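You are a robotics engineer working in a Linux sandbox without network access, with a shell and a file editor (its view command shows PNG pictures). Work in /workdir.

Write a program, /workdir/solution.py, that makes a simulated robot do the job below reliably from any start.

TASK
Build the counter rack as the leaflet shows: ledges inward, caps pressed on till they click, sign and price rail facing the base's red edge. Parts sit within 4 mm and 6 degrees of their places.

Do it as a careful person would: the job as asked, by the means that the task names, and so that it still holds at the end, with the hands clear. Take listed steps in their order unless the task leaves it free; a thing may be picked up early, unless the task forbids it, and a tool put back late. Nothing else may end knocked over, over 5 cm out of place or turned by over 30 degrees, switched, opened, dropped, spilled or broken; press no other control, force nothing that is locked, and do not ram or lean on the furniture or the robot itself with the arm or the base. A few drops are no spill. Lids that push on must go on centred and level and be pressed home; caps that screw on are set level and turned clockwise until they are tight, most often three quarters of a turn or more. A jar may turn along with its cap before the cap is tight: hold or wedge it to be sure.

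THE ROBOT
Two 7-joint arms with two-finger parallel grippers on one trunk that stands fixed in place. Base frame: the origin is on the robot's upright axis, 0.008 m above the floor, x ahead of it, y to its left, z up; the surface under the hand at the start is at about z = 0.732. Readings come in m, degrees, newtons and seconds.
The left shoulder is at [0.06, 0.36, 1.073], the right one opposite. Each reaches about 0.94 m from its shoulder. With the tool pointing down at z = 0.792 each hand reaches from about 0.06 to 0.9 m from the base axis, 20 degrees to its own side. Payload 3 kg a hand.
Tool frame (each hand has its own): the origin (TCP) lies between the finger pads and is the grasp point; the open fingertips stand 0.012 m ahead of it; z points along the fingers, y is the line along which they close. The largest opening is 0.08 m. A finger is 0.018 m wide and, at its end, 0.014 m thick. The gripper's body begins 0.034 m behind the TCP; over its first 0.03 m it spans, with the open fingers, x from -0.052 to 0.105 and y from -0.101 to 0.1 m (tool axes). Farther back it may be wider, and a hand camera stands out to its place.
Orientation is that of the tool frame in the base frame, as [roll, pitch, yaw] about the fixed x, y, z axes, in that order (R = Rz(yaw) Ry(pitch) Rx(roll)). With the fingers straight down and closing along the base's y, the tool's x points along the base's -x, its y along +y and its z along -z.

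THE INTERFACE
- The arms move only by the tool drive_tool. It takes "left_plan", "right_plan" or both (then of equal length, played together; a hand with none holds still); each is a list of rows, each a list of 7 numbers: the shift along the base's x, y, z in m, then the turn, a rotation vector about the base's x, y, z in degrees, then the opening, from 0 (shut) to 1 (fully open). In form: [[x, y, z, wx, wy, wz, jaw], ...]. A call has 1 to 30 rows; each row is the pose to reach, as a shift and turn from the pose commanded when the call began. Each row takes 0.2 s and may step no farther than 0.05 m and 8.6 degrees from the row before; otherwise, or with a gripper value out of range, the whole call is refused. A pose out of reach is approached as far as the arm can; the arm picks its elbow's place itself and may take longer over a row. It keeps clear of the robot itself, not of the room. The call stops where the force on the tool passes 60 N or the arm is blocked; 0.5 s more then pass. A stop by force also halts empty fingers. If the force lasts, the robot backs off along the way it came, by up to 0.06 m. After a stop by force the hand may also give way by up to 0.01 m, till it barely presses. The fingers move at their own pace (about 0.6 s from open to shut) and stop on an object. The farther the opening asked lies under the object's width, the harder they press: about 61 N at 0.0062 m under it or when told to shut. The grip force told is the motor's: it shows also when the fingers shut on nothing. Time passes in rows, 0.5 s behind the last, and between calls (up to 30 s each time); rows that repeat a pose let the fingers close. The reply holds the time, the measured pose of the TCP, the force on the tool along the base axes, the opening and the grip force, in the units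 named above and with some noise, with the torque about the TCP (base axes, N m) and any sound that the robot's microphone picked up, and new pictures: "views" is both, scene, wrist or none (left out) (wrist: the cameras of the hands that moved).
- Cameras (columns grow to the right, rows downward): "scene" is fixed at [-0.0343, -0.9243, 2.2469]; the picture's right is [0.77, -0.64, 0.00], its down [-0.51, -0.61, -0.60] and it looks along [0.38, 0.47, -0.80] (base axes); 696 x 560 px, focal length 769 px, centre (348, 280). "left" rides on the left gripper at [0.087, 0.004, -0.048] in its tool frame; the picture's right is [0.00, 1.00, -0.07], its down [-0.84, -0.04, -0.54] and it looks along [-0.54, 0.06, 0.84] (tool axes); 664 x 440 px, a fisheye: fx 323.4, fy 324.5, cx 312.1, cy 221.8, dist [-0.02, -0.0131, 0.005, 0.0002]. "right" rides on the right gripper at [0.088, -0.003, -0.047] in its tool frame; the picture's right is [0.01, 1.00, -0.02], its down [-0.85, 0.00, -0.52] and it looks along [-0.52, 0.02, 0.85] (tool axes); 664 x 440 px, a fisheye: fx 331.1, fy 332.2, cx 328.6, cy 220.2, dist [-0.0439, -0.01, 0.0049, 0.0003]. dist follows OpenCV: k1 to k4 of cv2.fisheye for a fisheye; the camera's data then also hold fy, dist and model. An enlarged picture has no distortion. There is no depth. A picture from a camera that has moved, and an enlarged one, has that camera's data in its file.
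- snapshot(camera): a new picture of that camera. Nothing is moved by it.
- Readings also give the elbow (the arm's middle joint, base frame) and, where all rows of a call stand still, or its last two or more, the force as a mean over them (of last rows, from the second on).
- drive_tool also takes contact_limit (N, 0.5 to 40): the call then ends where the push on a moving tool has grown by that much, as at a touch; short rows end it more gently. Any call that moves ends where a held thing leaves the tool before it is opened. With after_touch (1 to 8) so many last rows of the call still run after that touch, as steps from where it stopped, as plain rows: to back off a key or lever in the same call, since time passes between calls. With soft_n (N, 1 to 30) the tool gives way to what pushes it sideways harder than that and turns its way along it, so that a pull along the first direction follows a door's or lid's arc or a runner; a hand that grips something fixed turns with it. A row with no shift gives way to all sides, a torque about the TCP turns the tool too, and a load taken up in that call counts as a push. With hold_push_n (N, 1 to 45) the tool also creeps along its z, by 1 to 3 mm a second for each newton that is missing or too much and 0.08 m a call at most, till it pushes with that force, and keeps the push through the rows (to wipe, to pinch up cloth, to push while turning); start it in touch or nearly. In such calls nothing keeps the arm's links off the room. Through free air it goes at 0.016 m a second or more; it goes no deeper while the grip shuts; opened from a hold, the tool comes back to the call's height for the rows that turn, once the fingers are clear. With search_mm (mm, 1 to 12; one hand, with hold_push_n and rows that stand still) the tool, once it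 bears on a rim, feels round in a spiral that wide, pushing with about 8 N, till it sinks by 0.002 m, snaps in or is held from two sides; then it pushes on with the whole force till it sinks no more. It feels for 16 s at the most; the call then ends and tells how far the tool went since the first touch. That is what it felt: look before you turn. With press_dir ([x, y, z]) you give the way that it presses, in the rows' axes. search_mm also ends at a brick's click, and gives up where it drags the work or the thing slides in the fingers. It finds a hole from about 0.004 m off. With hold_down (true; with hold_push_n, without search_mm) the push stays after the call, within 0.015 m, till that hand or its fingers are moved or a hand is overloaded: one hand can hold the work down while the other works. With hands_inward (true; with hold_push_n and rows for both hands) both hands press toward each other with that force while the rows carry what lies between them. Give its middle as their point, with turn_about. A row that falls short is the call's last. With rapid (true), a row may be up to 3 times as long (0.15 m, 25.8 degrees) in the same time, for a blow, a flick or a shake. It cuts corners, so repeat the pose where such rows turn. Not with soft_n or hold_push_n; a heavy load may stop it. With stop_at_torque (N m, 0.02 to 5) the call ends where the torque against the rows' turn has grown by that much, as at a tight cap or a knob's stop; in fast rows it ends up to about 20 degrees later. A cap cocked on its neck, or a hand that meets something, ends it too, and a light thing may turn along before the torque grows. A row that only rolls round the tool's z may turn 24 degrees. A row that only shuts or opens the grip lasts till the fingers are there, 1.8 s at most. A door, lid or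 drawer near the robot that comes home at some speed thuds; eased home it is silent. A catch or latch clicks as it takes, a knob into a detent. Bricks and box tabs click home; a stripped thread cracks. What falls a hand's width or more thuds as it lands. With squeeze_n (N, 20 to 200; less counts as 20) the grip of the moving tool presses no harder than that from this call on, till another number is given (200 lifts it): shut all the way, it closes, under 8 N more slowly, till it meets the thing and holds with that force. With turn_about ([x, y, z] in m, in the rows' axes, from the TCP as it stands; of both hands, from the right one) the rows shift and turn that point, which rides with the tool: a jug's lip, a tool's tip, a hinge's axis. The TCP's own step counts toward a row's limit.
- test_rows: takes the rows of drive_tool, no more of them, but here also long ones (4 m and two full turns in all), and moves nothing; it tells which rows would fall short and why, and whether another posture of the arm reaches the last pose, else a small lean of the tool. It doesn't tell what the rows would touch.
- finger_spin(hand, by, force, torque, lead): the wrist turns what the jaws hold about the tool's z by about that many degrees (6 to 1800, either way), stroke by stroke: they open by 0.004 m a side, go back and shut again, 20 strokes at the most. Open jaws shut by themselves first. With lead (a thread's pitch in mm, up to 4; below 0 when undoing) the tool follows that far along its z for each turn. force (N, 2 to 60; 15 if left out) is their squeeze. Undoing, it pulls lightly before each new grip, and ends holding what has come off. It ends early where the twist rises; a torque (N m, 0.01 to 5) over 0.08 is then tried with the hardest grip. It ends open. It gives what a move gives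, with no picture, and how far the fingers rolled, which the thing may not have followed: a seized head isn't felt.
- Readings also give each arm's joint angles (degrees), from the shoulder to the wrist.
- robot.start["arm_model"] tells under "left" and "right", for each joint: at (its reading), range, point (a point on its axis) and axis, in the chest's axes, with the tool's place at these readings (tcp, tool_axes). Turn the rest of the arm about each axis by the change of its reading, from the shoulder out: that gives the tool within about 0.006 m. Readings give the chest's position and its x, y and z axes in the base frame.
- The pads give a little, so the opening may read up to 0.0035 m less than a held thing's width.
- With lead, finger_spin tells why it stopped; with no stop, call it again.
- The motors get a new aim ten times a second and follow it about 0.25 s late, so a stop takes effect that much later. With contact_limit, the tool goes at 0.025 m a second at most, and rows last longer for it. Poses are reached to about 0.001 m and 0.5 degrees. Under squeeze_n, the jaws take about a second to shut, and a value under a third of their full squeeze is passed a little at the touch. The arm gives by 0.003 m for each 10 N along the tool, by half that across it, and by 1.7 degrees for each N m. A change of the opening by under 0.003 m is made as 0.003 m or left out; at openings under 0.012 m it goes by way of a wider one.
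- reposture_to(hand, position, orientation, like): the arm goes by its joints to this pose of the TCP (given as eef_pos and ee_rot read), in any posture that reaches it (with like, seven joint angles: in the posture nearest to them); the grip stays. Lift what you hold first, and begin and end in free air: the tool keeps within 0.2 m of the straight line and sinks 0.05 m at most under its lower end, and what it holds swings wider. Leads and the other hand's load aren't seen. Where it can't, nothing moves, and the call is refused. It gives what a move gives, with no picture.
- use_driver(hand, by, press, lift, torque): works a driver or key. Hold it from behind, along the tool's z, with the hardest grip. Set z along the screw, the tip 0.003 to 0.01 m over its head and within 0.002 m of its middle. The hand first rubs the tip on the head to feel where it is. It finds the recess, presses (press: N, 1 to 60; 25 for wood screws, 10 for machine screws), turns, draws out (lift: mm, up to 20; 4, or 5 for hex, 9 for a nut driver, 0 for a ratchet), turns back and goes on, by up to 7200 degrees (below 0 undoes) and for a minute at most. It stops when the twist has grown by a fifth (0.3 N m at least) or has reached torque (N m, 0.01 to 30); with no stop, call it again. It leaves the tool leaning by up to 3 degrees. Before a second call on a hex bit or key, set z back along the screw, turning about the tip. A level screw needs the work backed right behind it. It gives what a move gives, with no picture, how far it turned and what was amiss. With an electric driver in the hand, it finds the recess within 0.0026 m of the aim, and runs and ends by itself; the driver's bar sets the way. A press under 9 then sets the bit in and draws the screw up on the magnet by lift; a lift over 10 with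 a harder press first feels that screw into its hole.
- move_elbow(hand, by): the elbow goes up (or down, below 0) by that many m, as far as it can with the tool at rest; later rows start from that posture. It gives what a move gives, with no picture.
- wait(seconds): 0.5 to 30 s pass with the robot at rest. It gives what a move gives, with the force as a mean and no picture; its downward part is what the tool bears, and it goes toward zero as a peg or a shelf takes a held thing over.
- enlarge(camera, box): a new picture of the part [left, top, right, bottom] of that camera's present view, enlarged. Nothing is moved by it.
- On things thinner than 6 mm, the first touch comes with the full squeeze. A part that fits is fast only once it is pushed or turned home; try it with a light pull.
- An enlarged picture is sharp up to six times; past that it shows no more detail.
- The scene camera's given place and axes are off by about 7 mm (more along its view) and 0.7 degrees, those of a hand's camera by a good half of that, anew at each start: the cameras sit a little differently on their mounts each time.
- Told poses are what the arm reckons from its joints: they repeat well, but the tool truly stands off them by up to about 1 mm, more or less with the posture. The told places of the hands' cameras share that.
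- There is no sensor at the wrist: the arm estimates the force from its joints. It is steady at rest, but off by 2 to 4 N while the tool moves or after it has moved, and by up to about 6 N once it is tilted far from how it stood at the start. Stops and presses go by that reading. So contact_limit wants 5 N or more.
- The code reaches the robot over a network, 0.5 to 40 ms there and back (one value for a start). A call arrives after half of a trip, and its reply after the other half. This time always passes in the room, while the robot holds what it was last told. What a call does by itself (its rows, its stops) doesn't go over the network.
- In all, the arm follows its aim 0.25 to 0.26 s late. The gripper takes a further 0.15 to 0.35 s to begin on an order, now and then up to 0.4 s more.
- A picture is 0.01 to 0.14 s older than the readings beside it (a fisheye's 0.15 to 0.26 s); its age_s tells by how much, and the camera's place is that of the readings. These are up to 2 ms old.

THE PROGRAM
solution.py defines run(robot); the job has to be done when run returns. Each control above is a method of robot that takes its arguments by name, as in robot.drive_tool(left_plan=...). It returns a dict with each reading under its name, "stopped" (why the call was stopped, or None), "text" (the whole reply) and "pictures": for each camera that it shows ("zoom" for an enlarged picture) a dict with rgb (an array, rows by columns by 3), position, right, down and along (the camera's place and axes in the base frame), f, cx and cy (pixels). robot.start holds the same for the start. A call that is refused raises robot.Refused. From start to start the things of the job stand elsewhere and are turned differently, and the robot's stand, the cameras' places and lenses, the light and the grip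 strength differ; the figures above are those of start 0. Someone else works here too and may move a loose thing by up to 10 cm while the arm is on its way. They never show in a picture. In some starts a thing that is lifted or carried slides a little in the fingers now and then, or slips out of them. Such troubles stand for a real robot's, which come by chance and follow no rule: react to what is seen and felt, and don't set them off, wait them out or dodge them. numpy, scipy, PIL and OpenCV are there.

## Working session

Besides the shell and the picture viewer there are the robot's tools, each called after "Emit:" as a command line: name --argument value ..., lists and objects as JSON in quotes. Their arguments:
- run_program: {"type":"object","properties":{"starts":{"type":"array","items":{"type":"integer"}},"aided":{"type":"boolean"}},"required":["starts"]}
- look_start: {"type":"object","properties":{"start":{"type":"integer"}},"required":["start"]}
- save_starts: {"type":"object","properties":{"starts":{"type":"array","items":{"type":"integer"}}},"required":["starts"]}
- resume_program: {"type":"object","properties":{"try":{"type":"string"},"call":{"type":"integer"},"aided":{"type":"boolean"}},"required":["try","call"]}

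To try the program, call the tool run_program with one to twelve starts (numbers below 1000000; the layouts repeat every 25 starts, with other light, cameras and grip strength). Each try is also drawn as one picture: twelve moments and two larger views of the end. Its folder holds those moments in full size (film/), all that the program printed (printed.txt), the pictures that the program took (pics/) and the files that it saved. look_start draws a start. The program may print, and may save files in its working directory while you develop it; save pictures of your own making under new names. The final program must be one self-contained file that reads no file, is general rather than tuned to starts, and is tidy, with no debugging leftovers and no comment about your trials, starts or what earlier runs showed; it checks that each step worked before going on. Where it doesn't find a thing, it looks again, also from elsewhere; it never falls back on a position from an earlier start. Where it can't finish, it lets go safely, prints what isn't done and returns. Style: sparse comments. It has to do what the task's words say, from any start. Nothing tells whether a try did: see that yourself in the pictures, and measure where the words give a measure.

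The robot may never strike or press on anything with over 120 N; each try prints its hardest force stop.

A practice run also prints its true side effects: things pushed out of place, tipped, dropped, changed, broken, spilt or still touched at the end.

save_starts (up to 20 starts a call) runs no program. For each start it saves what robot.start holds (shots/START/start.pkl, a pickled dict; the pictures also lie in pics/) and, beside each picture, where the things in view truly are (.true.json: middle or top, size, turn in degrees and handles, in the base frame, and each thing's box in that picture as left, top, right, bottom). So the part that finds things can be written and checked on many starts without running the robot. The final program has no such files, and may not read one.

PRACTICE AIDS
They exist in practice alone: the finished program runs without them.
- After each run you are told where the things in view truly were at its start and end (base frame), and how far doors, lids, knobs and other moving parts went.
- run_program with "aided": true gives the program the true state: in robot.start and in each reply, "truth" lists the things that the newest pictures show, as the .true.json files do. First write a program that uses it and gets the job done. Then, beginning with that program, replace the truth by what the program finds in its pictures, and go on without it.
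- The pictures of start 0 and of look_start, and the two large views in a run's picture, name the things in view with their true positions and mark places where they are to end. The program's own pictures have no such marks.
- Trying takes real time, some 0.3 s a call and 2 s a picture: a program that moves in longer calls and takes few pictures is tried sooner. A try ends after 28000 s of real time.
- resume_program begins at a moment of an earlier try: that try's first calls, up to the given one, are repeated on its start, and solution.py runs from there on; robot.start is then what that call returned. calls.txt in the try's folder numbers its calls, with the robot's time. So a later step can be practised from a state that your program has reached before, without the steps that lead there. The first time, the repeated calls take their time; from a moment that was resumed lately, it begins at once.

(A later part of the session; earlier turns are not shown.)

```bash
cd /workdir && ls . src dev && wc -l src/*.py && cat mk.sh && cat src/a_core.py
```

```text
.:
data
dev
mk.sh
mont.py
pics
runs
shots
solution.py
src
start0

dev:
debug.py
e1.py
e2.py
e3.py
e4.py
e5.py
explib.py
m0.py
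m1.py
m2.py
m3.py
meas.py
mount1.pkl
t.py
t_cal.py

src:
a_core.py
b_fit.py
c_find.py
c_fine.py
d_arm.py
e_plan.py
f_rack.py
g_job.py
  212 src/a_core.py
  324 src/b_fit.py
  192 src/c_find.py
  109 src/c_fine.py
  174 src/d_arm.py
  154 src/e_plan.py
   78 src/f_rack.py
  368 src/g_job.py
 1611 total
cat src/*.py dev/debug.py > solution.py && python3 -c "import solution"
"""Builds the counter rack: posts, two tiers of beams and boards, caps, price rail and sign."""
import functools
import itertools
from collections import namedtuple

import cv2
import numpy as np
from scipy import ndimage
from scipy.optimize import linear_sum_assignment
from scipy.spatial import ConvexHull
from scipy.spatial.transform import Rotation

MM = 1e-3
HANDS = ("left", "right")
EX, EY, EZ = np.eye(3)


class Trouble(Exception):
    """A step did not work."""


# ---------------------------------------------------------------- poses

def pose(rot=None, at=(0, 0, 0)):
    T = np.eye(4)
    if rot is not None:
        T[:3, :3] = rot
    T[:3, 3] = at
    return T


def shift(x=0.0, y=0.0, z=0.0):
    return pose(at=(x, y, z))


def turn(axis, degrees):
    return pose(Rotation.from_rotvec(np.asarray(axis) * np.radians(degrees)).as_matrix())


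def twist(v):
    """Pose from a shift (m) and a rotation vector (rad)."""
    return pose(cv2.Rodrigues(np.array(v[3:6], float))[0], v[:3])


def inv(T):
    return pose(T[:3, :3].T, -T[:3, :3].T @ T[:3, 3])


def apply(T, points):
    return np.asarray(points) @ T[:3, :3].T + T[:3, 3]


def rotvec(R):
    return Rotation.from_matrix(R).as_rotvec()


def apart(A, B):
    """Distance (m) and angle (degrees) between two poses."""
    cos = (np.trace(A[:3, :3].T @ B[:3, :3]) - 1) / 2
    return np.linalg.norm(A[:3, 3] - B[:3, 3]), np.degrees(np.arccos(np.clip(cos, -1, 1)))


def yaw_of(T):
    return np.degrees(np.arctan2(T[1, 0], T[0, 0]))


def tilt_of(T):
    return np.degrees(np.arccos(np.clip(T[2, 2], -1, 1)))


def upright(x, y, z, yaw):
    return shift(x, y, z) @ turn(EZ, yaw)


def raised(T, by):
    return shift(z=by) @ T


def wrap(angle, period=360):
    return (angle + period / 2) % period - period / 2


def unit(v):
    return v / np.maximum(np.linalg.norm(v, axis=-1, keepdims=True), 1e-12)


# ---------------------------------------------------------------- cameras

def sample(image, uv):
    """Bilinear lookup of any array of pixel positions."""
    flat = np.asarray(uv, np.float32).reshape(-1, 2)
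    n = len(flat)
    flat = np.concatenate([flat, np.zeros((1024 - n % 1024, 2), np.float32)]).reshape(-1, 1024, 2)
    out = cv2.remap(image, flat, None, cv2.INTER_LINEAR, borderMode=cv2.BORDER_REPLICATE)
    return out.reshape((-1,) + image.shape[2:])[:n].reshape(uv.shape[:-1] + image.shape[2:])


class View:
    """A picture with its camera, and the state of the hand that carried the camera."""

    def __init__(self, picture, hand=None, tool=None, width=0.08, screws=np.zeros((7, 6))):
        self.rgb = np.ascontiguousarray(picture["rgb"])
        axes = np.stack([picture[k] for k in ("right", "down", "along")], axis=1)
        u, _, vt = np.linalg.svd(axes)
        self.told = pose(u @ vt, picture["position"])
        self.f = np.array([picture["f"], picture.get("fy", picture["f"])])
        self.c = np.array([picture["cx"], picture["cy"]]) - 0.25
        self.dist = picture["dist"] if picture.get("model") == "fisheye" else None
        self.size = np.array(self.rgb.shape[1::-1])
        self.hand, self.tool, self.width, self.screws = hand, tool, width, screws
        self.cache = {}
        self.correct(np.eye(4))

    def correct(self, mount, offsets=np.zeros(7)):
        self.pose = twist(offsets @ self.screws) @ self.told @ mount
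        self.eye = self.pose[:3, 3]

    def project(self, points):
        p = (np.asarray(points) - self.eye) @ self.pose[:3, :3]
        if self.dist is None:
            return p[..., :2] / np.maximum(p[..., 2:], 1e-4) * self.f + self.c
        r = np.maximum(np.linalg.norm(p[..., :2], axis=-1, keepdims=True), 1e-9)
        return p[..., :2] / r * self._bend(np.arctan2(r, p[..., 2:])) * self.f + self.c

    def _bend(self, angle):
        return angle * np.polyval([*self.dist[::-1], 1], np.minimum(angle, 1.5) ** 2)

    def rays(self, uv):
        q = (np.asarray(uv, float) - self.c) / self.f
        if self.dist is not None:
            r = np.maximum(np.linalg.norm(q, axis=-1, keepdims=True), 1e-9)
            angles = np.linspace(0, 1.4, 1400)
            q = q / r * np.tan(np.interp(r, self._bend(angles), angles))
        return unit(np.concatenate([q, np.ones_like(q[..., :1])], axis=-1)) @ self.pose[:3, :3].T

    def on_level(self, uv, z):
        d = self.rays(uv)
        return self.eye + d * (z - self.eye[2]) / np.minimum(d[..., 2:], -1e-3)

    def inside(self, uv, margin=3):
        ok = np.all((uv > margin) & (uv < self.size - 1 - margin), axis=-1)
        if self.dist is not None:
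            ok &= np.linalg.norm((uv - self.c) / self.f, axis=-1) < 0.95
        return ok


class Chart:
    """A level grid, x along its rows and y along its columns, to lay pictures out on."""

    def __init__(self, low, high, step):
        self.low, self.step = np.array(low[:2], float), step
        self.shape = tuple(np.ceil((np.array(high[:2]) - self.low) / step).astype(int))
        self.xy = self.place(np.stack(np.indices(self.shape)[::-1], axis=-1))

    def place(self, uv):
        return self.low + np.asarray(uv)[..., ::-1] * self.step

    def pixel(self, xy):
        return ((np.asarray(xy)[..., :2] - self.low) / self.step)[..., ::-1]

    def draw(self, view, z, image=None):
        """The picture as if all it shows lay at height z, and where it is valid."""
        lens = np.array([[view.f[0], 0, view.c[0]], [0, view.f[1], view.c[1]], [0, 0, 1]])
        H = lens @ view.pose[:3, :3].T @ np.column_stack([self.step * EY, self.step * EX, (*self.low, z) - view.eye])

        def warp(image, H):
            return cv2.warpPerspective(image, H, self.shape[::-1], flags=cv2.INTER_LINEAR | cv2.WARP_INVERSE_MAP)

        valid = warp(clear_part(view), np.diag([0.25, 0.25, 1]) @ H) == 255
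        valid &= np.arange(self.shape[0])[:, None] * H[2, 1] + H[2, 2] > -np.arange(self.shape[1]) * H[2, 0]
        return warp(view.rgb if image is None else image, H), valid


def behind_hand(view, points):
    """Which points the camera's own gripper hides."""
    if view.tool is None:
        return np.zeros(points.shape[:-1], bool)
    to_tool = inv(view.tool)
    eye = apply(to_tool, view.eye)
    d = (apply(to_tool, points) - eye).astype(np.float32)
    d[np.abs(d) < 1e-7] = 1e-7
    w = view.width / 2
    boxes = [((-0.03, -0.105, -0.1), (0.023, 0.105, -0.033))]
    for side in (-1, 1):
        boxes.append(((-0.0105, side * (w - 0.0015), -0.012), (0.0105, side * (w + 0.017), 0.0135)))
        boxes.append(((-0.013, side * (w + 0.004), -0.04), (0.013, side * (w + 0.03), -0.004)))
    hidden = np.zeros(points.shape[:-1], bool)
    for a, b in boxes:
        ta, tb = np.float32(a - eye) / d, np.float32(b - eye) / d
        enter, leave = np.minimum(ta, tb).max(-1), np.maximum(ta, tb).min(-1)
        hidden |= (enter < leave) & (enter < 1) & (leave > 0)
    return hidden


def clear_part(view):
    """Where the gripper leaves the picture free, at a quarter of its size."""
    if "clear" not in view.cache:
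        uv = 4 * np.stack(np.indices(view.size[::-1] // 4)[::-1], axis=-1)
        clear = view.inside(uv, 0) & ~behind_hand(view, view.eye + view.rays(uv))
        view.cache["clear"] = clear.astype(np.uint8) * 255
    return view.cache["clear"]


def log_colour(rgb):
    """Redness, blueness and brightness, each as a logarithm."""
    r, g, b = np.moveaxis(np.log(np.asarray(rgb, np.float32) + 12), -1, 0)
    return np.stack([r - g, b - g, (r + g + b) / 3], axis=-1)


def wood_colour(colours):
    warm = colours[(colours[..., 0] - colours[..., 1] > 0.28) & (colours[..., 0] > 0.02)]
    return np.median(warm if len(warm) > 100 else colours.reshape(-1, 3), axis=0)
```

```bash
cd /workdir && cat src/b_fit.py
```

```text
# ---------------------------------------------------------------- shapes

def box(x, y, z, bevel=0.0):
    """Corners of a box; a single number is a half size about zero."""
    spans = np.array([(-k, k) if np.isscalar(k) else k for k in (x, y, z)], float)
    signs = np.array(list(itertools.product((-1, 1), repeat=3)))
    corners = spans.mean(1) + signs * np.abs(spans[:, 1] - spans[:, 0]) / 2
    if not bevel:
        return corners
    return np.concatenate([corners - signs * bevel * (1 - axis) for axis in np.eye(3)])


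def prism(outline, span, axis):
    """Corners of an outline drawn out along an axis."""
    return np.concatenate([np.insert(np.array(outline, float), axis, k, axis=1) for k in span])


def skin(corners):
    """Points spread over a convex piece's surface."""
    spacing = np.clip(np.median(np.ptp(corners, axis=0)) / 12, 3.5 * MM, 10 * MM)
    points = []
    for triangle in corners[ConvexHull(corners).simplices]:
        n = int(min(np.linalg.norm(np.ptp(triangle, axis=0)) / spacing * 2, 150)) + 1
        i, j = np.triu_indices(n + 1)
        points.append(np.stack([i, j - i, n - j], axis=1) @ triangle / n)
    points = np.concatenate(points)
    middle, size = corners.mean(0), np.ptp(corners, axis=0)
    points = points[np.argsort(-(((points - middle) / size) ** 4).sum(1))]
    return points[np.unique(np.floor((points - middle) / spacing), axis=0, return_index=True)[1]]


class Kind:
    """Convex pieces, given in mm. The first piece has the tint and is the one searched for."""

    def __init__(self, name, pieces, tint=None, turns=(0,), print_at=None):
        self.name, self.pieces, self.tint, self.print_at = name, [piece * MM for piece in pieces], tint, print_at
        self.symmetries = [turn(EZ, angle) for angle in turns]
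        self.corners = np.concatenate(self.pieces)
        ends, sides, widths, planes, masses, first = [], [], [], [], [], 0
        for piece in self.pieces:
            hull = ConvexHull(piece)
            planes.append(np.unique(hull.equations.round(7) + 0.0, axis=0))
            masses.append(hull.volume)
            for a, neighbours in enumerate(hull.neighbors):
                for k, b in enumerate(neighbours):
                    normals = hull.equations[[a, b], :3]
                    if a < b and normals[0] @ normals[1] < 0.999:
                        pair = np.delete(hull.simplices[a], k)
                        rest = piece - piece[pair[0]]
                        away = np.linalg.norm(np.cross(rest, unit(rest[pair[1]])), axis=1)
                        widths.append([away[np.abs(rest @ n) < 1e-6].max() for n in normals])
                        ends.append(first + pair)
                        sides.append(normals)
            first += len(piece)
        self.planes = np.concatenate(planes).astype(np.float32)
        self.starts = np.cumsum([0] + [len(p) for p in planes[:-1]])
        self.low, self.high = self.corners.min(0), self.corners.max(0)
        self.centre = np.average([piece.mean(0) for piece in self.pieces], 0, masses)
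        self.radius = np.linalg.norm(self.corners - self.centre, axis=1).max()
        self.skin = np.concatenate([skin(piece) for piece in self.pieces])
        middles, (a, b) = self.corners[np.array(ends)].mean(1), np.swapaxes(sides, 0, 1) * 0.1 * MM
        rooted = self.gaps(middles + a + b) < 0
        real = rooted | (np.minimum(self.gaps(middles + a - b), self.gaps(middles - a + b)) > 0)
        self.ends, self.sides, self.widths, self.rooted = (np.array(k)[real] for k in (ends, sides, widths, rooted))

    def gaps(self, points):
        """At least how far each point is outside the shape."""
        heights = self.planes[:, :3] @ np.float32(points).T + self.planes[:, 3:]
        return np.min([part.max(0) for part in np.split(heights, self.starts[1:])], axis=0)

    def resting_poses(self):
        """The ways it can lie on a level top, its first piece centred on the origin and drawn out along x."""
        planes = np.unique(ConvexHull(self.corners).equations.round(6) + 0.0, axis=0)
        normals, depths = planes[:, :3], -planes[:, :3] @ self.centre - planes[:, 3]
        length = np.eye(3)[np.argmax(np.ptp(self.pieces[0], axis=0))]
        poses = []
        for k in np.argsort(normals[:, 2]):
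            y = unit(np.cross(-normals[k], length if abs(normals[k] @ length) < 0.7 else np.roll(length, 1)))
            T = pose(np.array([np.cross(y, -normals[k]), y, -normals[k]]))
            tipped = normals[k] + 0.14 * np.vstack([T[:2, :3], -T[:2, :3]])
            if not poses or np.all(np.argmax(tipped @ normals.T / depths, axis=1) == k):
                main = apply(T, self.pieces[0])
                poses.append(shift(*-(main.min(0) + main.max(0))[:2] / 2, -apply(T, self.corners)[:, 2].min()) @ T)
        return poses

    def hides(self, eye, points, grow=0.0):
        """Which of the points the shape hides from the eye."""
        d = (points - eye).astype(np.float32)
        result = np.zeros(len(d), bool)
        d[d == 0] = 1e-9
        a, b = (self.low - abs(grow) - eye) / d, (self.high + abs(grow) - eye) / d
        near = np.minimum(a, b).max(1) < np.maximum(a, b).min(1)
        if near.any():
            slope = d[near] @ self.planes[:, :3].T
            slope[slope == 0] = 1e-12
            t = np.float32(grow - self.planes[:, :3] @ eye - self.planes[:, 3]) / slope
            enter = np.maximum.reduceat(np.where(slope < 0, t, 0), self.starts, axis=1)
            leave = np.minimum.reduceat(np.where(slope > 0, t, np.inf), self.starts, axis=1)
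            result[near] = (enter < np.minimum(leave, 1)).any(1)
        return result


def base_pieces():
    wall = np.array([(half, side * half, z) for side in (-1, 1)
                     for half, z in ((13.3, 12), (13.3, 42), (11.2, 42), (9.25, 39.5), (9.25, 12))])
    return [box((-96, -86.5), 140, (0, 14.3), 1.2), box(95, 140, (0, 12), 1.5),
            *(apply(upright(70 * i, 115 * j, 0, yaw), wall) for i, j in CORNERS for yaw in QUARTERS)]


def post_pieces():
    pockets = []
    for z in (47, 137):
        pockets.append(box((8, 19), 5.3, (z - 3, z)))
        for side in (-1, 1):
            outline = ((5.3, 0), (5.3, 15), (4.7, 15), (2.8, 11.5), (2.8, 0))
            pockets.append(prism([(side * y, z + up) for y, up in outline], (8, 19), 0))
    shaft = np.concatenate([box(9, 9, (0, 171.7)), box(7.7, 7.7, (1, 173))])
    return [shaft, *pockets, *(apply(turn(EZ, 90), piece) for piece in pockets)]


def beam_pieces(half):
    return [box(half, 2.5, (0, 24), 0.75), box(half - 16, (1.5, 13.5), (0, 2.6))]


def channel_pieces(half):
    return [box(half, 5.8, (13, 16)), box(half, (2.8, 5.8), (0, 13)), box(half, (-5.8, -2.8), (0, 13))]


def hand_pieces(camera):
    """The gripper without its fingers, in the tool's frame, with its camera on a rod."""
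    cube = apply(pose(camera[:3, :3], camera[:3, 3] / MM), box(13, 13, (-28, -1)))
    rod = np.concatenate([box(4, 6, 4) + end for end in ((28, 0, -95), cube.mean(0))])
    ring = [47 * turn(EZ, angle)[:2, 0] for angle in range(15, 360, 30)]
    return [np.concatenate([box(20, 101, (-35, -34)), box(31, 101, (-106, -95))]), box((-52, -20), 30, (-85, -47)),
            cube, rod, prism(ring, (-300, -106), 2), box((0, 62), (-62, 0), (-150, -112), 8)]


CORNERS = ((-1, -1), (1, -1), (1, 1), (-1, 1))
QUARTERS = (0, 90, 180, 270)
BASE = Kind("base", base_pieces(), "red")
POST = Kind("post", post_pieces(), "pale")
LONG = Kind("long beam", beam_pieces(105), "blue")
SHORT = Kind("short beam", beam_pieces(60), "orange")
BOARD = Kind("board", [prism([(i * x, j * y) for i, j in CORNERS for x, y in ((108.5, 54.5), (99.5, 63.5))], (0, 5), 2),
                       box(6, 40, (1, 35), 1)], "brown", (0, 180))
CAP = Kind("cap", [np.concatenate([box(11.6, 11.6, (0, 14.3)), box(9.9, 9.9, (1, 16))])], "black", QUARTERS)
RAIL = Kind("price rail", [box(80, (-5.8, -0.8), (16, 26)), *channel_pieces(80), box(78, (-6, -5.5), (2, 24))],
            "green", print_at=13)
SIGN = Kind("sign", [box(85, 2, (16, 66)), *channel_pieces(70)], "yellow", print_at=41)
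LEAFLET = Kind("leaflet", [box((0, 6), 210, (0, 400))])
POST_STAND = Kind("post stand", [box(52, 52, (0, 12))])
POST_CUP = Kind("post stand", [box(14, 14, (-1, 22))])
SIGN_STAND = Kind("sign stand", [box(106, 26, (-18, -10)), box(89, 2.5, (-10, 13))])
FINGER = Kind("finger", [prism([(0, 12), (14, 12), (15, -2), (0, -2)], (-9, 9), 0),
                         prism([(0, -2), (15, -2), (25, -20), (25, -36), (0, -36)], (-10.5, 10.5), 0)])


class Thing:
    def __init__(self, kind, at, scale=1.0):
        self.kind, self.pose, self.scale = kind, at, scale

    def world(self, points):
        return apply(self.pose, np.asarray(points) * self.scale)

    def local(self, points):
        return apply(inv(self.pose), points) / self.scale

    def hides(self, eye, points, grow=0.0):
        return self.kind.hides(self.local(eye), self.local(points), grow)

    def moved(self, at):
        return Thing(self.kind, at, self.scale)

    def frame(self, x=0.0, y=0.0, z=0.0, yaw=0.0):
        """A pose on the thing, given in the mm of its kind."""
        return self.pose @ upright(*np.array([x, y, z]) * MM * self.scale, yaw)

    @property
    def centre(self):
        return self.world(self.kind.centre)

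    @property
    def radius(self):
        return self.kind.radius * np.max(self.scale)

    @property
    def corners(self):
        return self.world(self.kind.corners)


# ---------------------------------------------------------------- fitting shapes to pictures

def in_sight(view, points, others=(), grow=0.3 * MM):
    seen = view.inside(view.project(points), 6)
    seen[seen] = ~behind_hand(view, points[seen])
    rays = unit(points - view.eye)
    for other in others:
        toward = other.centre - view.eye
        close = seen & ((rays @ toward) ** 2 > toward @ toward - (other.radius + 2 * grow) ** 2)
        if close.any():
            seen[close] = ~other.hides(view.eye, points[close], grow)
    return seen


class Marks:
    """Points on those edges of a thing that a view should show."""

    def __init__(self, view, thing, others=(), spacing=7, narrowest=0):
        self.view, kind = view, thing.kind
        eye = thing.local(view.eye)
        a, b = kind.corners[kind.ends.T]
        facing = np.einsum("nkj,nj->nk", kind.sides, unit(eye - (a + b) / 2))
        reach = np.maximum(np.minimum(*(np.linalg.norm(k - eye, axis=1) for k in (a, b))), 0.05)
        pixels = np.linalg.norm(np.cross(b - a, unit(eye - (a + b) / 2)), axis=1) / reach * view.f[0]
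        crease = (kind.widths * facing).min(1) / reach * view.f[0] > narrowest
        count = np.where(crease | (facing.prod(1) < 0), np.round(pixels / spacing), 0).astype(int)
        edge = np.repeat(np.arange(len(a)), count)
        part = (np.arange(len(edge)) - np.repeat(np.cumsum(count) - count, count) + 0.5) / count[edge]
        local = a[edge] + (b - a)[edge] * part[:, None]
        points = thing.world(local)
        keep = in_sight(view, points, [other for other in others if other is not thing])
        keep[keep] = ~thing.hides(view.eye, points[keep], -0.05 * MM)
        self.edge, self.part, self.local, points = edge[keep], part[keep], local[keep], points[keep]
        self.uv = view.project(points)
        self.along = unit(view.project(thing.world(self.local + unit(b - a)[self.edge] * 1e-4)) - self.uv)
        self.across = self.along[:, ::-1] * (1, -1)
        self.depth = np.linalg.norm(points - view.eye, axis=1)
        self.step = ((facing.min(1) < 0) & ~kind.rooted)[self.edge]

    def search(self, reach):
        """Finds up to three likely places of each edge in the picture, with their worth."""
        steps = np.arange(-2 * reach - 2, 2 * reach + 3) / 2
        line = self.uv[:, None] + self.across[:, None] * steps[:, None]
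        colours = sum(sample(toned(self.view), line + k * self.along[:, None]) for k in (-2.1, -0.7, 0.7, 2.1)) / 4
        slope = np.linalg.norm(colours[:, 2:] - colours[:, :-2], axis=2)
        before, here, after = slope[:, :-2], slope[:, 1:-1], slope[:, 2:]
        worth = np.where((here > before) & (here >= after), np.maximum(here - 1.5, 0) / (here + 8), 0)
        worth[~self.step] *= 0.5
        fine = (after - before) / np.maximum(2 * (2 * here - before - after), 1e-6)
        offsets = (np.arange(here.shape[1]) + np.clip(fine, -1, 1)) / 2 - reach
        best = np.argsort(-worth * (1 - 0.3 * np.abs(offsets) / reach), axis=1)[:, :3]
        self.worth, self.offsets = (np.take_along_axis(k, best, axis=1) for k in (worth, offsets))
        return self

    def shifts(self, points):
        return ((self.view.project(points) - self.uv) * self.across).sum(1)


def toned(view):
    if "toned" not in view.cache:
        view.cache["toned"] = cv2.GaussianBlur(22 * np.sqrt(view.rgb.astype(np.float32) + 10), (0, 0), 0.7)
    return view.cache["toned"]


def settle(marks, shifts, x, spread, widths):
    """Robust Gauss-Newton steps toward the found edges; widths are in pixels, from coarse to fine."""
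    worth, offsets = (np.concatenate([getattr(m, k) for m in marks]) for k in ("worth", "offsets"))
    start, base = x.copy(), shifts(x)
    slopes = np.stack([(shifts(x + 1e-5 * d) - base) / 1e-5 for d in np.eye(len(x))], axis=1)
    for width in widths:
        miss = offsets - (base + slopes @ (x - start))[:, None]
        pull = worth ** 2 * np.exp(-0.5 * (miss / width[:, None]) ** 2)
        weight = pull / (pull.sum(1, keepdims=True) + 0.004) * worth / (2.5 * width[:, None]) ** 2
        stiffness = slopes.T @ (slopes * weight.sum(1, keepdims=True)) + np.diag(spread ** -2.0)
        x = x + np.linalg.solve(stiffness, slopes.T @ (weight * miss).sum(1) - x / spread ** 2)
    return x, np.linalg.inv(stiffness)


def fit(views, things, arrange, spread, others=(), slack=4 * MM):
    """Tunes the numbers that `arrange` turns into the things' poses, until their edges match the views."""
    spread = np.array(spread, float)
    x, doubt = np.zeros(len(spread)), np.diag(spread ** 2)
    scene = list(dict.fromkeys([*things, *others]))
    for stage in [slack * 0.5 ** k for k in range(6) if slack * 0.5 ** k > 1.2 * MM] + [0.8 * MM, 0.4 * MM]:
        arrange(x)
        pairs = [(t, Marks(v, t, scene, narrowest=4 * (stage < MM))) for v in views for t in things]
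        pairs = [(t, m) for t, m in pairs if len(m.uv)]
        if not pairs:
            break
        sizes = [np.maximum(stage * m.view.f[0] / m.depth, 1.6) for _, m in pairs]
        marks = [m.search(int(min(np.median(size) + 2, 60))) for (_, m), size in zip(pairs, sizes)]

        def shifts(x):
            arrange(x)
            return np.concatenate([m.shifts(t.world(m.local)) for t, m in pairs])

        x, doubt = settle(marks, shifts, x, spread, [np.concatenate(sizes) * k for k in np.geomspace(0.7, 0.25, 8)])
    arrange(x)
    return x, doubt


def support(views, things, others=(), within=0.5 * MM):
    """How well the views bear out the things' edges (0 to 1)."""
    total = count = 0
    for view, thing in itertools.product(views, things):
        m = Marks(view, thing, others)
        if m.step.any():
            size = np.maximum(within * view.f[0] / m.depth, 1.0)
            m.search(int(np.median(size) + 2))
            found = (np.minimum(m.worth / 0.25, 1) * np.exp(-0.5 * (m.offsets / size[:, None]) ** 4)).max(1)
            weight = m.step / np.bincount(m.edge)[m.edge] ** 0.6
            total, count = total + found @ weight, count + weight.sum()
    return total / (count + 0.5)


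LEVEL = (10, 10, 0, 0, 0, 10)


def fit_pose(views, thing, freedom=LEVEL, others=(), slack=4 * MM, about=None):
    """Fits one thing; freedom is the likely shift (mm) and turn (degrees) on each axis of `about`."""
    spread = np.array(freedom) * ([MM] * 3 + [np.radians(1)] * 3)
    free = np.flatnonzero(spread)
    about = pose(at=thing.centre) if about is None else about
    offset = inv(about) @ thing.pose

    def arrange(x):
        v = np.zeros(6)
        v[free] = x
        thing.pose = about @ twist(v) @ offset

    fit(views, [thing], arrange, spread[free], others, slack)
    return support(views, [thing], others)
```

```bash
cd /workdir && cat src/d_arm.py src/e_plan.py
```

```text
# ---------------------------------------------------------------- arms

DOWN = pose(np.diag([-1.0, 1.0, -1.0]))


def tool_pose(at, yaw=0.0, pitch=0.0, roll=0.0):
    """Fingers down and the camera toward the robot at zero; pitch lifts the camera's side."""
    return upright(*at, yaw) @ DOWN @ turn(EY, pitch) @ turn(EX, roll)


def lean_and_yaw(T):
    axis = np.cross(-EZ, T[:3, 2])
    lean = unit(axis) * np.arctan2(np.linalg.norm(axis), -T[2, 2])
    return lean, yaw_of(twist([0, 0, 0, *-lean]) @ T @ DOWN)


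class Arm:
    def __init__(self, robot, hand):
        self.robot, self.hand = robot, hand
        start = robot.start
        model = start["arm_model"][hand]
        chest = pose(np.transpose(start["chest axes"]), start["chest position"])
        self.points, self.axes = apply(chest, model["point"]), np.array(model["axis"]) @ chest[:3, :3].T
        self.rest, self.spin_range = np.array(model["at"]), model["range"][6]
        self.offsets = np.zeros(7)
        self.held, self.grip, self.heard = None, np.eye(4), ""
        self.read(start)
        self.aim, self.jaw = self.pose, self.width
        self.shoulder, elbow, wrist = self.points[[0, 3, 5]]
        self.upper, self.fore = np.linalg.norm(elbow - self.shoulder), np.linalg.norm(wrist - elbow)
        self.droop = np.arccos(abs(unit(wrist - elbow) @ self.axes[4]))
        wrist = apply(inv(self.pose), wrist)
        self.crank, self.neck = np.hypot(*wrist[:2]), -wrist[2]
        self.sense = np.sign(self.axes[6] @ self.pose[:3, 2])
        self.side = np.sign(self.shoulder[1])
        self.lens = View(start["pictures"][hand])
        self.bracket = inv(self.pose) @ self.lens.told
        self.tune(np.eye(4), np.zeros(7))

    def tune(self, mount, offsets):
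        self.mount, self.offsets = mount, offsets
        self.body = Kind("hand", hand_pieces(self.camera))

    def read(self, reply):
        def own(name):
            return np.array(reply[f"{self.hand}_{name}"], float)

        told = pose(Rotation.from_euler("xyz", own("ee_rot"), degrees=True).as_matrix(), own("eef_pos"))
        self.force, self.width = own("contact_force"), float(own("gripper_width"))
        T, self.screws = np.eye(4), np.zeros((7, 6))
        for k, angle in enumerate(own("joint angles") - self.rest):
            axis = T[:3, :3] @ self.axes[k]
            self.screws[k] = *np.cross(apply(T, self.points[k]), axis), *axis
            T = T @ pose(at=self.points[k]) @ turn(self.axes[k], angle) @ pose(at=-self.points[k])
        self.told = told
        self.heard += reply["text"]

    @property
    def pose(self):
        return twist(self.offsets @ self.screws) @ self.told

    @property
    def camera(self):
        return self.bracket @ self.mount

    def posture(self, poses):
        """Elbow, wrist, spare reach (m), bend of the wrist and last joint's angle, with the elbow up."""
        poses = np.reshape(poses, (-1, 4, 4))
        z = poses[:, :3, 2]
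        flange = poses[:, :3, 3] - self.neck * z
        forearm = unit(unit(flange - self.shoulder) - 0.4 * EZ)
        for _ in range(4):
            back = -unit(forearm - (forearm * z).sum(1, keepdims=True) * z)
            wrist = flange + self.crank * back
            span = np.linalg.norm(wrist - self.shoulder, axis=1, keepdims=True)
            out = (wrist - self.shoulder) / span
            up = unit(EZ - out[:, 2:] * out)
            rise = np.arccos(np.clip((self.fore ** 2 + span ** 2 - self.upper ** 2) / (2 * self.fore * span), -1, 1))
            elbow = wrist - self.fore * (np.cos(rise) * out - np.sin(rise) * up)
            forearm = np.cos(rise + self.droop) * out - np.sin(rise + self.droop) * up
        bend = np.degrees(np.arccos(np.clip((forearm * z).sum(1), -1, 1)))
        x = poses[:, :3, 0]
        spin = self.sense * np.degrees(np.arctan2((np.cross(back, x) * z).sum(1), (back * x).sum(1)))
        middle = np.mean(self.spin_range)
        return elbow, wrist, self.upper + self.fore - span[:, 0], bend, middle + wrap(spin - middle)

    def strain(self, poses):
        """0 for a comfortable pose, 1 at the limit of what the arm can do."""
        _, _, spare, bend, spin = self.posture(poses)
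        room = np.minimum(spin - self.spin_range[0], self.spin_range[1] - spin)
        return np.max([0 * spare, (0.04 - spare) / 0.034, (spare - 0.38) / 0.06, (32 - bend) / 18,
                       (bend - 120) / 35, (28 - room) / 20], axis=0)

    def between(self, A, B, step, angle, eased=False):
        """Poses from A (left out) to B, turning the way round that the last joint allows."""
        (lean_a, yaw_a), (lean_b, yaw_b) = lean_and_yaw(A), lean_and_yaw(B)
        spun = -self.sense * np.diff(self.posture([A, B])[4])[0]
        yaw = spun + wrap(yaw_b - yaw_a - spun)
        turned = abs(yaw) + np.degrees(np.linalg.norm(lean_b - lean_a))
        n = max(1, int(np.ceil(max(apart(A, B)[0] / step, turned / angle))))
        paces = [0.3, 0.7] + [1] * (n - 2) + [0.6, 0.25] if eased else [1] * n
        return [twist([*(A[:3, 3] + k * (B - A)[:3, 3]), *(lean_a + k * (lean_b - lean_a))])
                @ turn(EZ, yaw_a + k * yaw) @ DOWN for k in np.cumsum(paces) / sum(paces)]

    def drive(self, poses, **options):
        """Plays the poses as rows; returns why the arm stopped short, or None."""
        for first in range(0, len(poses), 30):
            part = poses[first:first + 30]
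            rows = [[*(T - self.aim)[:3, 3], *np.degrees(rotvec(T[:3, :3] @ self.aim[:3, :3].T)),
                     np.clip(self.jaw / 0.08, 0, 1)] for T in part]
            reply = self.robot.drive_tool(**{f"{self.hand}_plan": np.array(rows).tolist()}, **options)
            self.read(reply)
            stopped = reply["stopped"] or ("out of reach" if "out of reach" in reply["text"] else None)
            self.aim = self.pose if stopped else part[-1]
            if stopped:
                return stopped
        return None

    def go(self, *goals, step=0.035):
        legs = [(A, B) for A, B in zip((self.aim, *goals), goals) if not np.allclose(A, B)]
        stopped = self.drive([T for A, B in legs for T in self.between(A, B, step, 7.5, eased=True)])
        if stopped:
            raise Trouble(f"the {self.hand} arm stopped on its way ({stopped})")

    def feel(self, goal, limit=6, step=4 * MM, **options):
        """Goes slowly, and tells whether a touch ended the move."""
        return bool(self.drive(self.between(self.aim, goal, step, 2), contact_limit=limit, **options))

    def trim(self, within=0.45 * MM):
        """Takes out what the tool, or the far corners of what it holds, stand off their aim."""
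        goal = self.aim
        points = self.held.moved(self.grip).corners if self.held else box(0.03, 0.03, 0.0)
        for _ in range(5):
            miss = (np.abs(apply(goal, points) - apply(self.pose, points)) * (1, 1, 0.4)).max()
            if miss < within:
                break
            gain = 1.0 if miss > 1.5 * MM else 0.55
            turned = rotvec(goal[:3, :3] @ self.pose[:3, :3].T)
            step = twist(gain * np.append((goal - self.pose)[:3, 3], turned))
            if self.drive([pose(step[:3, :3] @ self.aim[:3, :3], self.aim[:3, 3] + step[:3, 3])]):
                return
        self.aim = goal

    def set_jaw(self, width, **options):
        self.jaw = width
        return self.drive([self.aim], **options)

    def rest_for(self, seconds=0.5):
        self.read(self.robot.wait(seconds=seconds))

    def viewpoint(self, target, distance, yaw=0.0, pitch=0.0, roll=0.0):
        """Tool pose from which the camera looks at the target."""
        T = tool_pose((0, 0, 0), yaw, pitch, roll)
        return pose(at=target - apply(T @ self.camera, distance * EZ)) @ T

    def look(self, points=None, size=380, margin=15):
        """An enlarged picture round the points, or of the middle of the camera's view."""
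        self.rest_for()
        lens = self.lens
        lens.told = self.pose @ self.bracket
        lens.correct(self.mount)
        low, high = lens.c - size / 2, lens.c + size / 2
        if points is not None:
            uv = np.clip(lens.project(points), lens.c - 235, lens.c + 235)
            low, high = uv.min(0) - margin, uv.max(0) + margin
            grow = np.maximum(110 - (high - low), 0) / 2
            low, high = low - grow, high + grow
        low, high = np.clip(low, 0, lens.size - 40), np.clip(high, 40, lens.size)
        reply = self.robot.enlarge(camera=self.hand, box=[int(k) for k in (*low, *high)])
        view = View(reply["pictures"]["zoom"], self.hand, self.pose, self.width, self.screws)
        view.correct(self.mount, self.offsets)
        return view


# ---------------------------------------------------------------- planning

AMPLE = 25 * MM


class Room:
    """What a hand and its load have to keep clear of."""

    def __init__(self, things, level):
        cloud = np.concatenate([np.zeros((1, 3)), *(thing.world(thing.kind.skin) for thing in things)])
        self.cloud, self.level = np.ascontiguousarray(cloud[np.argsort(cloud[:, 2])].T), level

    def near(self, corners, margin=AMPLE):
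        low, high = corners.min(0) - margin, corners.max(0) + margin
        x, y, _ = above = self.cloud[:, np.searchsorted(self.cloud[2], low[2]):]
        return above[:, (x > low[0]) & (x < high[0]) & (y > low[1]) & (y < high[1])].T

    def gap(self, thing):
        corners = thing.corners
        points = self.near(corners)
        nearest = thing.kind.gaps(thing.local(points)).min() if len(points) else AMPLE
        return min(nearest, corners[:, 2].min() - self.level, AMPLE)

    def finger_gap(self, tool, width):
        return min(self.gap(Thing(FINGER, tool @ side @ shift(y=width / 2))) for side in BOARD.symmetries)

    def hand_gap(self, arm, tool):
        gap = self.gap(Thing(arm.body, tool))
        flange = apply(tool, [-arm.neck * EZ])
        if len(self.near(flange + box(0.3, 0.3, 0.1))):
            elbow, wrist = arm.posture(tool)[:2]
            balls = np.concatenate([(flange + wrist) / 2, wrist + np.linspace(0, 0.6, 5)[:, None] * (elbow - wrist)])
            points = self.near(balls, 0.065 + AMPLE)
            gap = np.linalg.norm(points[:, None] - balls, axis=2).min(initial=gap + 0.065) - 0.065
        return gap

    def arm_gap(self, arm, tool):
        load = self.gap(arm.held.moved(tool @ arm.grip)) if arm.held else AMPLE
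        return min(load, self.hand_gap(arm, tool), self.finger_gap(tool, max(arm.jaw, arm.width)))

    def route(self, arm, start, goal):
        """Corner poses of a short, clear way to the goal, or None."""
        ends = [(T, self.arm_gap(arm, T) - 1.5 * MM) for T in (start, goal)]
        limit = max(1.0, *arm.strain([start, goal]) + 0.02)

        def clear(A, B, margin):
            poses = arm.between(A, B, 0.012, 4)
            return arm.strain(poses).max() <= limit and all(
                self.arm_gap(arm, T) >= min(margin, *(gap + 10 * margin * apart(T, end)[0] for end, gap in ends))
                for T in poses[::3] + poses[1::3] + poses[2::3])

        def corners(T):
            inward = unit((arm.shoulder - T[:3, 3]) * (1, 1, 0))
            return [pose(at=up * EZ + back * inward) @ T for up in (0, 0.04, 0.08, 0.12, 0.17, 0.23, 0.3)
                    for back in (0, 0.05, 0.14) if not up or T[2, 3] + up < self.level + 0.46]

        def length(*way):
            return sum(np.linalg.norm((A - B)[:3, 3]) + 0.02 * np.any(A != B) for A, B in zip(way, way[1:]))

        firsts, lasts = corners(start), corners(goal)
        pairs = sorted(np.ndindex(len(firsts), len(lasts)), key=lambda k: length(start, firsts[k[0]], lasts[k[1]], goal))
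        for margin in (20 * MM, 6 * MM):
            leaves = functools.cache(lambda i: clear(start, firsts[i], margin))
            arrives = functools.cache(lambda j: clear(lasts[j], goal, margin))
            for i, j in pairs:
                if leaves(i) and arrives(j) and clear(firsts[i], lasts[j], margin):
                    return [firsts[i], lasts[j], goal]
        return None


# tool: where the tool goes, in the thing's frame. grip: the thing in the tool's frame once the pads have squared it.
Grasp = namedtuple("Grasp", "tool grip width cost")


@functools.cache
def grasps_for(kind, scale):
    grasps = []

    def add(x, y, z, yaws, width, pitches, cost=0.0, roll=0):
        for yaw, pitch in itertools.product(yaws, pitches):
            at = np.array([x, y, z]) * MM * scale
            tool, squared = (tool_pose(at, yaw, pitch, k) @ shift(z=-7 * MM) for k in (roll, 0))
            beyond_view = apply(inv(squared), kind.corners * scale)[:, 0].max() > 0.082
            grasps.append(Grasp(tool, inv(squared), width * MM * scale,
                                cost + abs(x + y) / 80 + (abs(pitch) + 3 * abs(roll)) / 40 + 1.5 * beyond_view))

    if kind in (LONG, SHORT):
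        spots = range(-96, 97, 12) if kind is LONG else (0, *(side * x for x in range(16, 49, 4) for side in (-1, 1)))
        for x, (z, cost) in itertools.product(spots, ((14, 0), (19, 0.4), (22, 1))):
            add(x, 0, z, (0, 180), 5, range(-30, 31, 10 if kind is LONG else 5), cost)
    elif kind is POST:
        for z, cost in ((160, 0), (163, 0.3)):
            add(0, 0, z, QUARTERS, 18, range(-45, 46, 5), cost)
    elif kind is BOARD:
        for y in (-20, 0, 20):
            add(0, y, 22, (90, 270), 12, range(-30, 31, 10))
    elif kind is CAP:
        for z, cost in ((8.5, 0), (11, 0.3)):
            add(0, 0, z, QUARTERS, 23.2, range(-30, 31, 10), cost)
    elif kind is BASE:
        for i, j in CORNERS:
            add(70 * i, 115 * j, 25, QUARTERS, 26.6, range(-20, 21, 10))
    else:
        middle, size = (k(kind.pieces[0], axis=0) / MM for k in (np.mean, np.ptp))
        top = middle[2] + size[2] / 2
        for x, roll in itertools.product(range(-70, 71, 10), range(-24, 25, 4)):
            add(x, middle[1], top - (3 if roll or kind is RAIL else 10), (0, 180), size[1], range(-30, 31, 10), roll=roll)
    return grasps


def opening(grasp, wide=True):
    return grasp.width + (11 if wide else 6) * MM


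def crowding(gap, least, enough):
    """What a gap costs: nothing if it is enough, and no end under the least."""
    return np.inf if gap < least else 3 * max(0, (enough - gap) / (enough - least)) ** 2


class Station:
    """A run of poses that a thing is to be taken from or brought along, and what each grasp costs there."""

    def __init__(self, room, arm, thing, way, squared=True):
        self.room, self.arm, self.grasps = room, arm, grasps_for(thing.kind, thing.scale)
        self.tools = np.array(way)[None] @ np.array([inv(g.grip) if squared else g.tool for g in self.grasps])[:, None]
        strain = arm.strain(self.tools).reshape(len(self.grasps), -1).max(1)
        self.effort = np.where(strain < 0.95, 2 * strain ** 3, np.inf)
        self.crowding = functools.cache(self.crowding)

    def crowding(self, k):
        cost, last = 0.0, self.tools[k, -1]
        for tool in self.tools[k, ::-1]:
            cost = max(cost, crowding(self.room.hand_gap(self.arm, tool), 1.5 * MM, 8 * MM))
            if cost == np.inf:
                return cost
        return cost + crowding(self.room.finger_gap(last, opening(self.grasps[k], False)), 0.8 * MM, 3 * MM)


def best_grasp(*stations):
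    """Cost and the grasp that serves all the stations best; None if no grasp does."""
    grasps = stations[0].grasps
    floor = sum(station.effort for station in stations) + [grasp.cost for grasp in grasps]
    best = np.inf, None
    for k in np.argsort(floor):
        cost = floor[k]
        if cost >= best[0]:
            break
        for station in stations:
            cost += station.crowding(k) if cost < best[0] else 0
        if cost < best[0]:
            best = cost, grasps[k]
    return best
```

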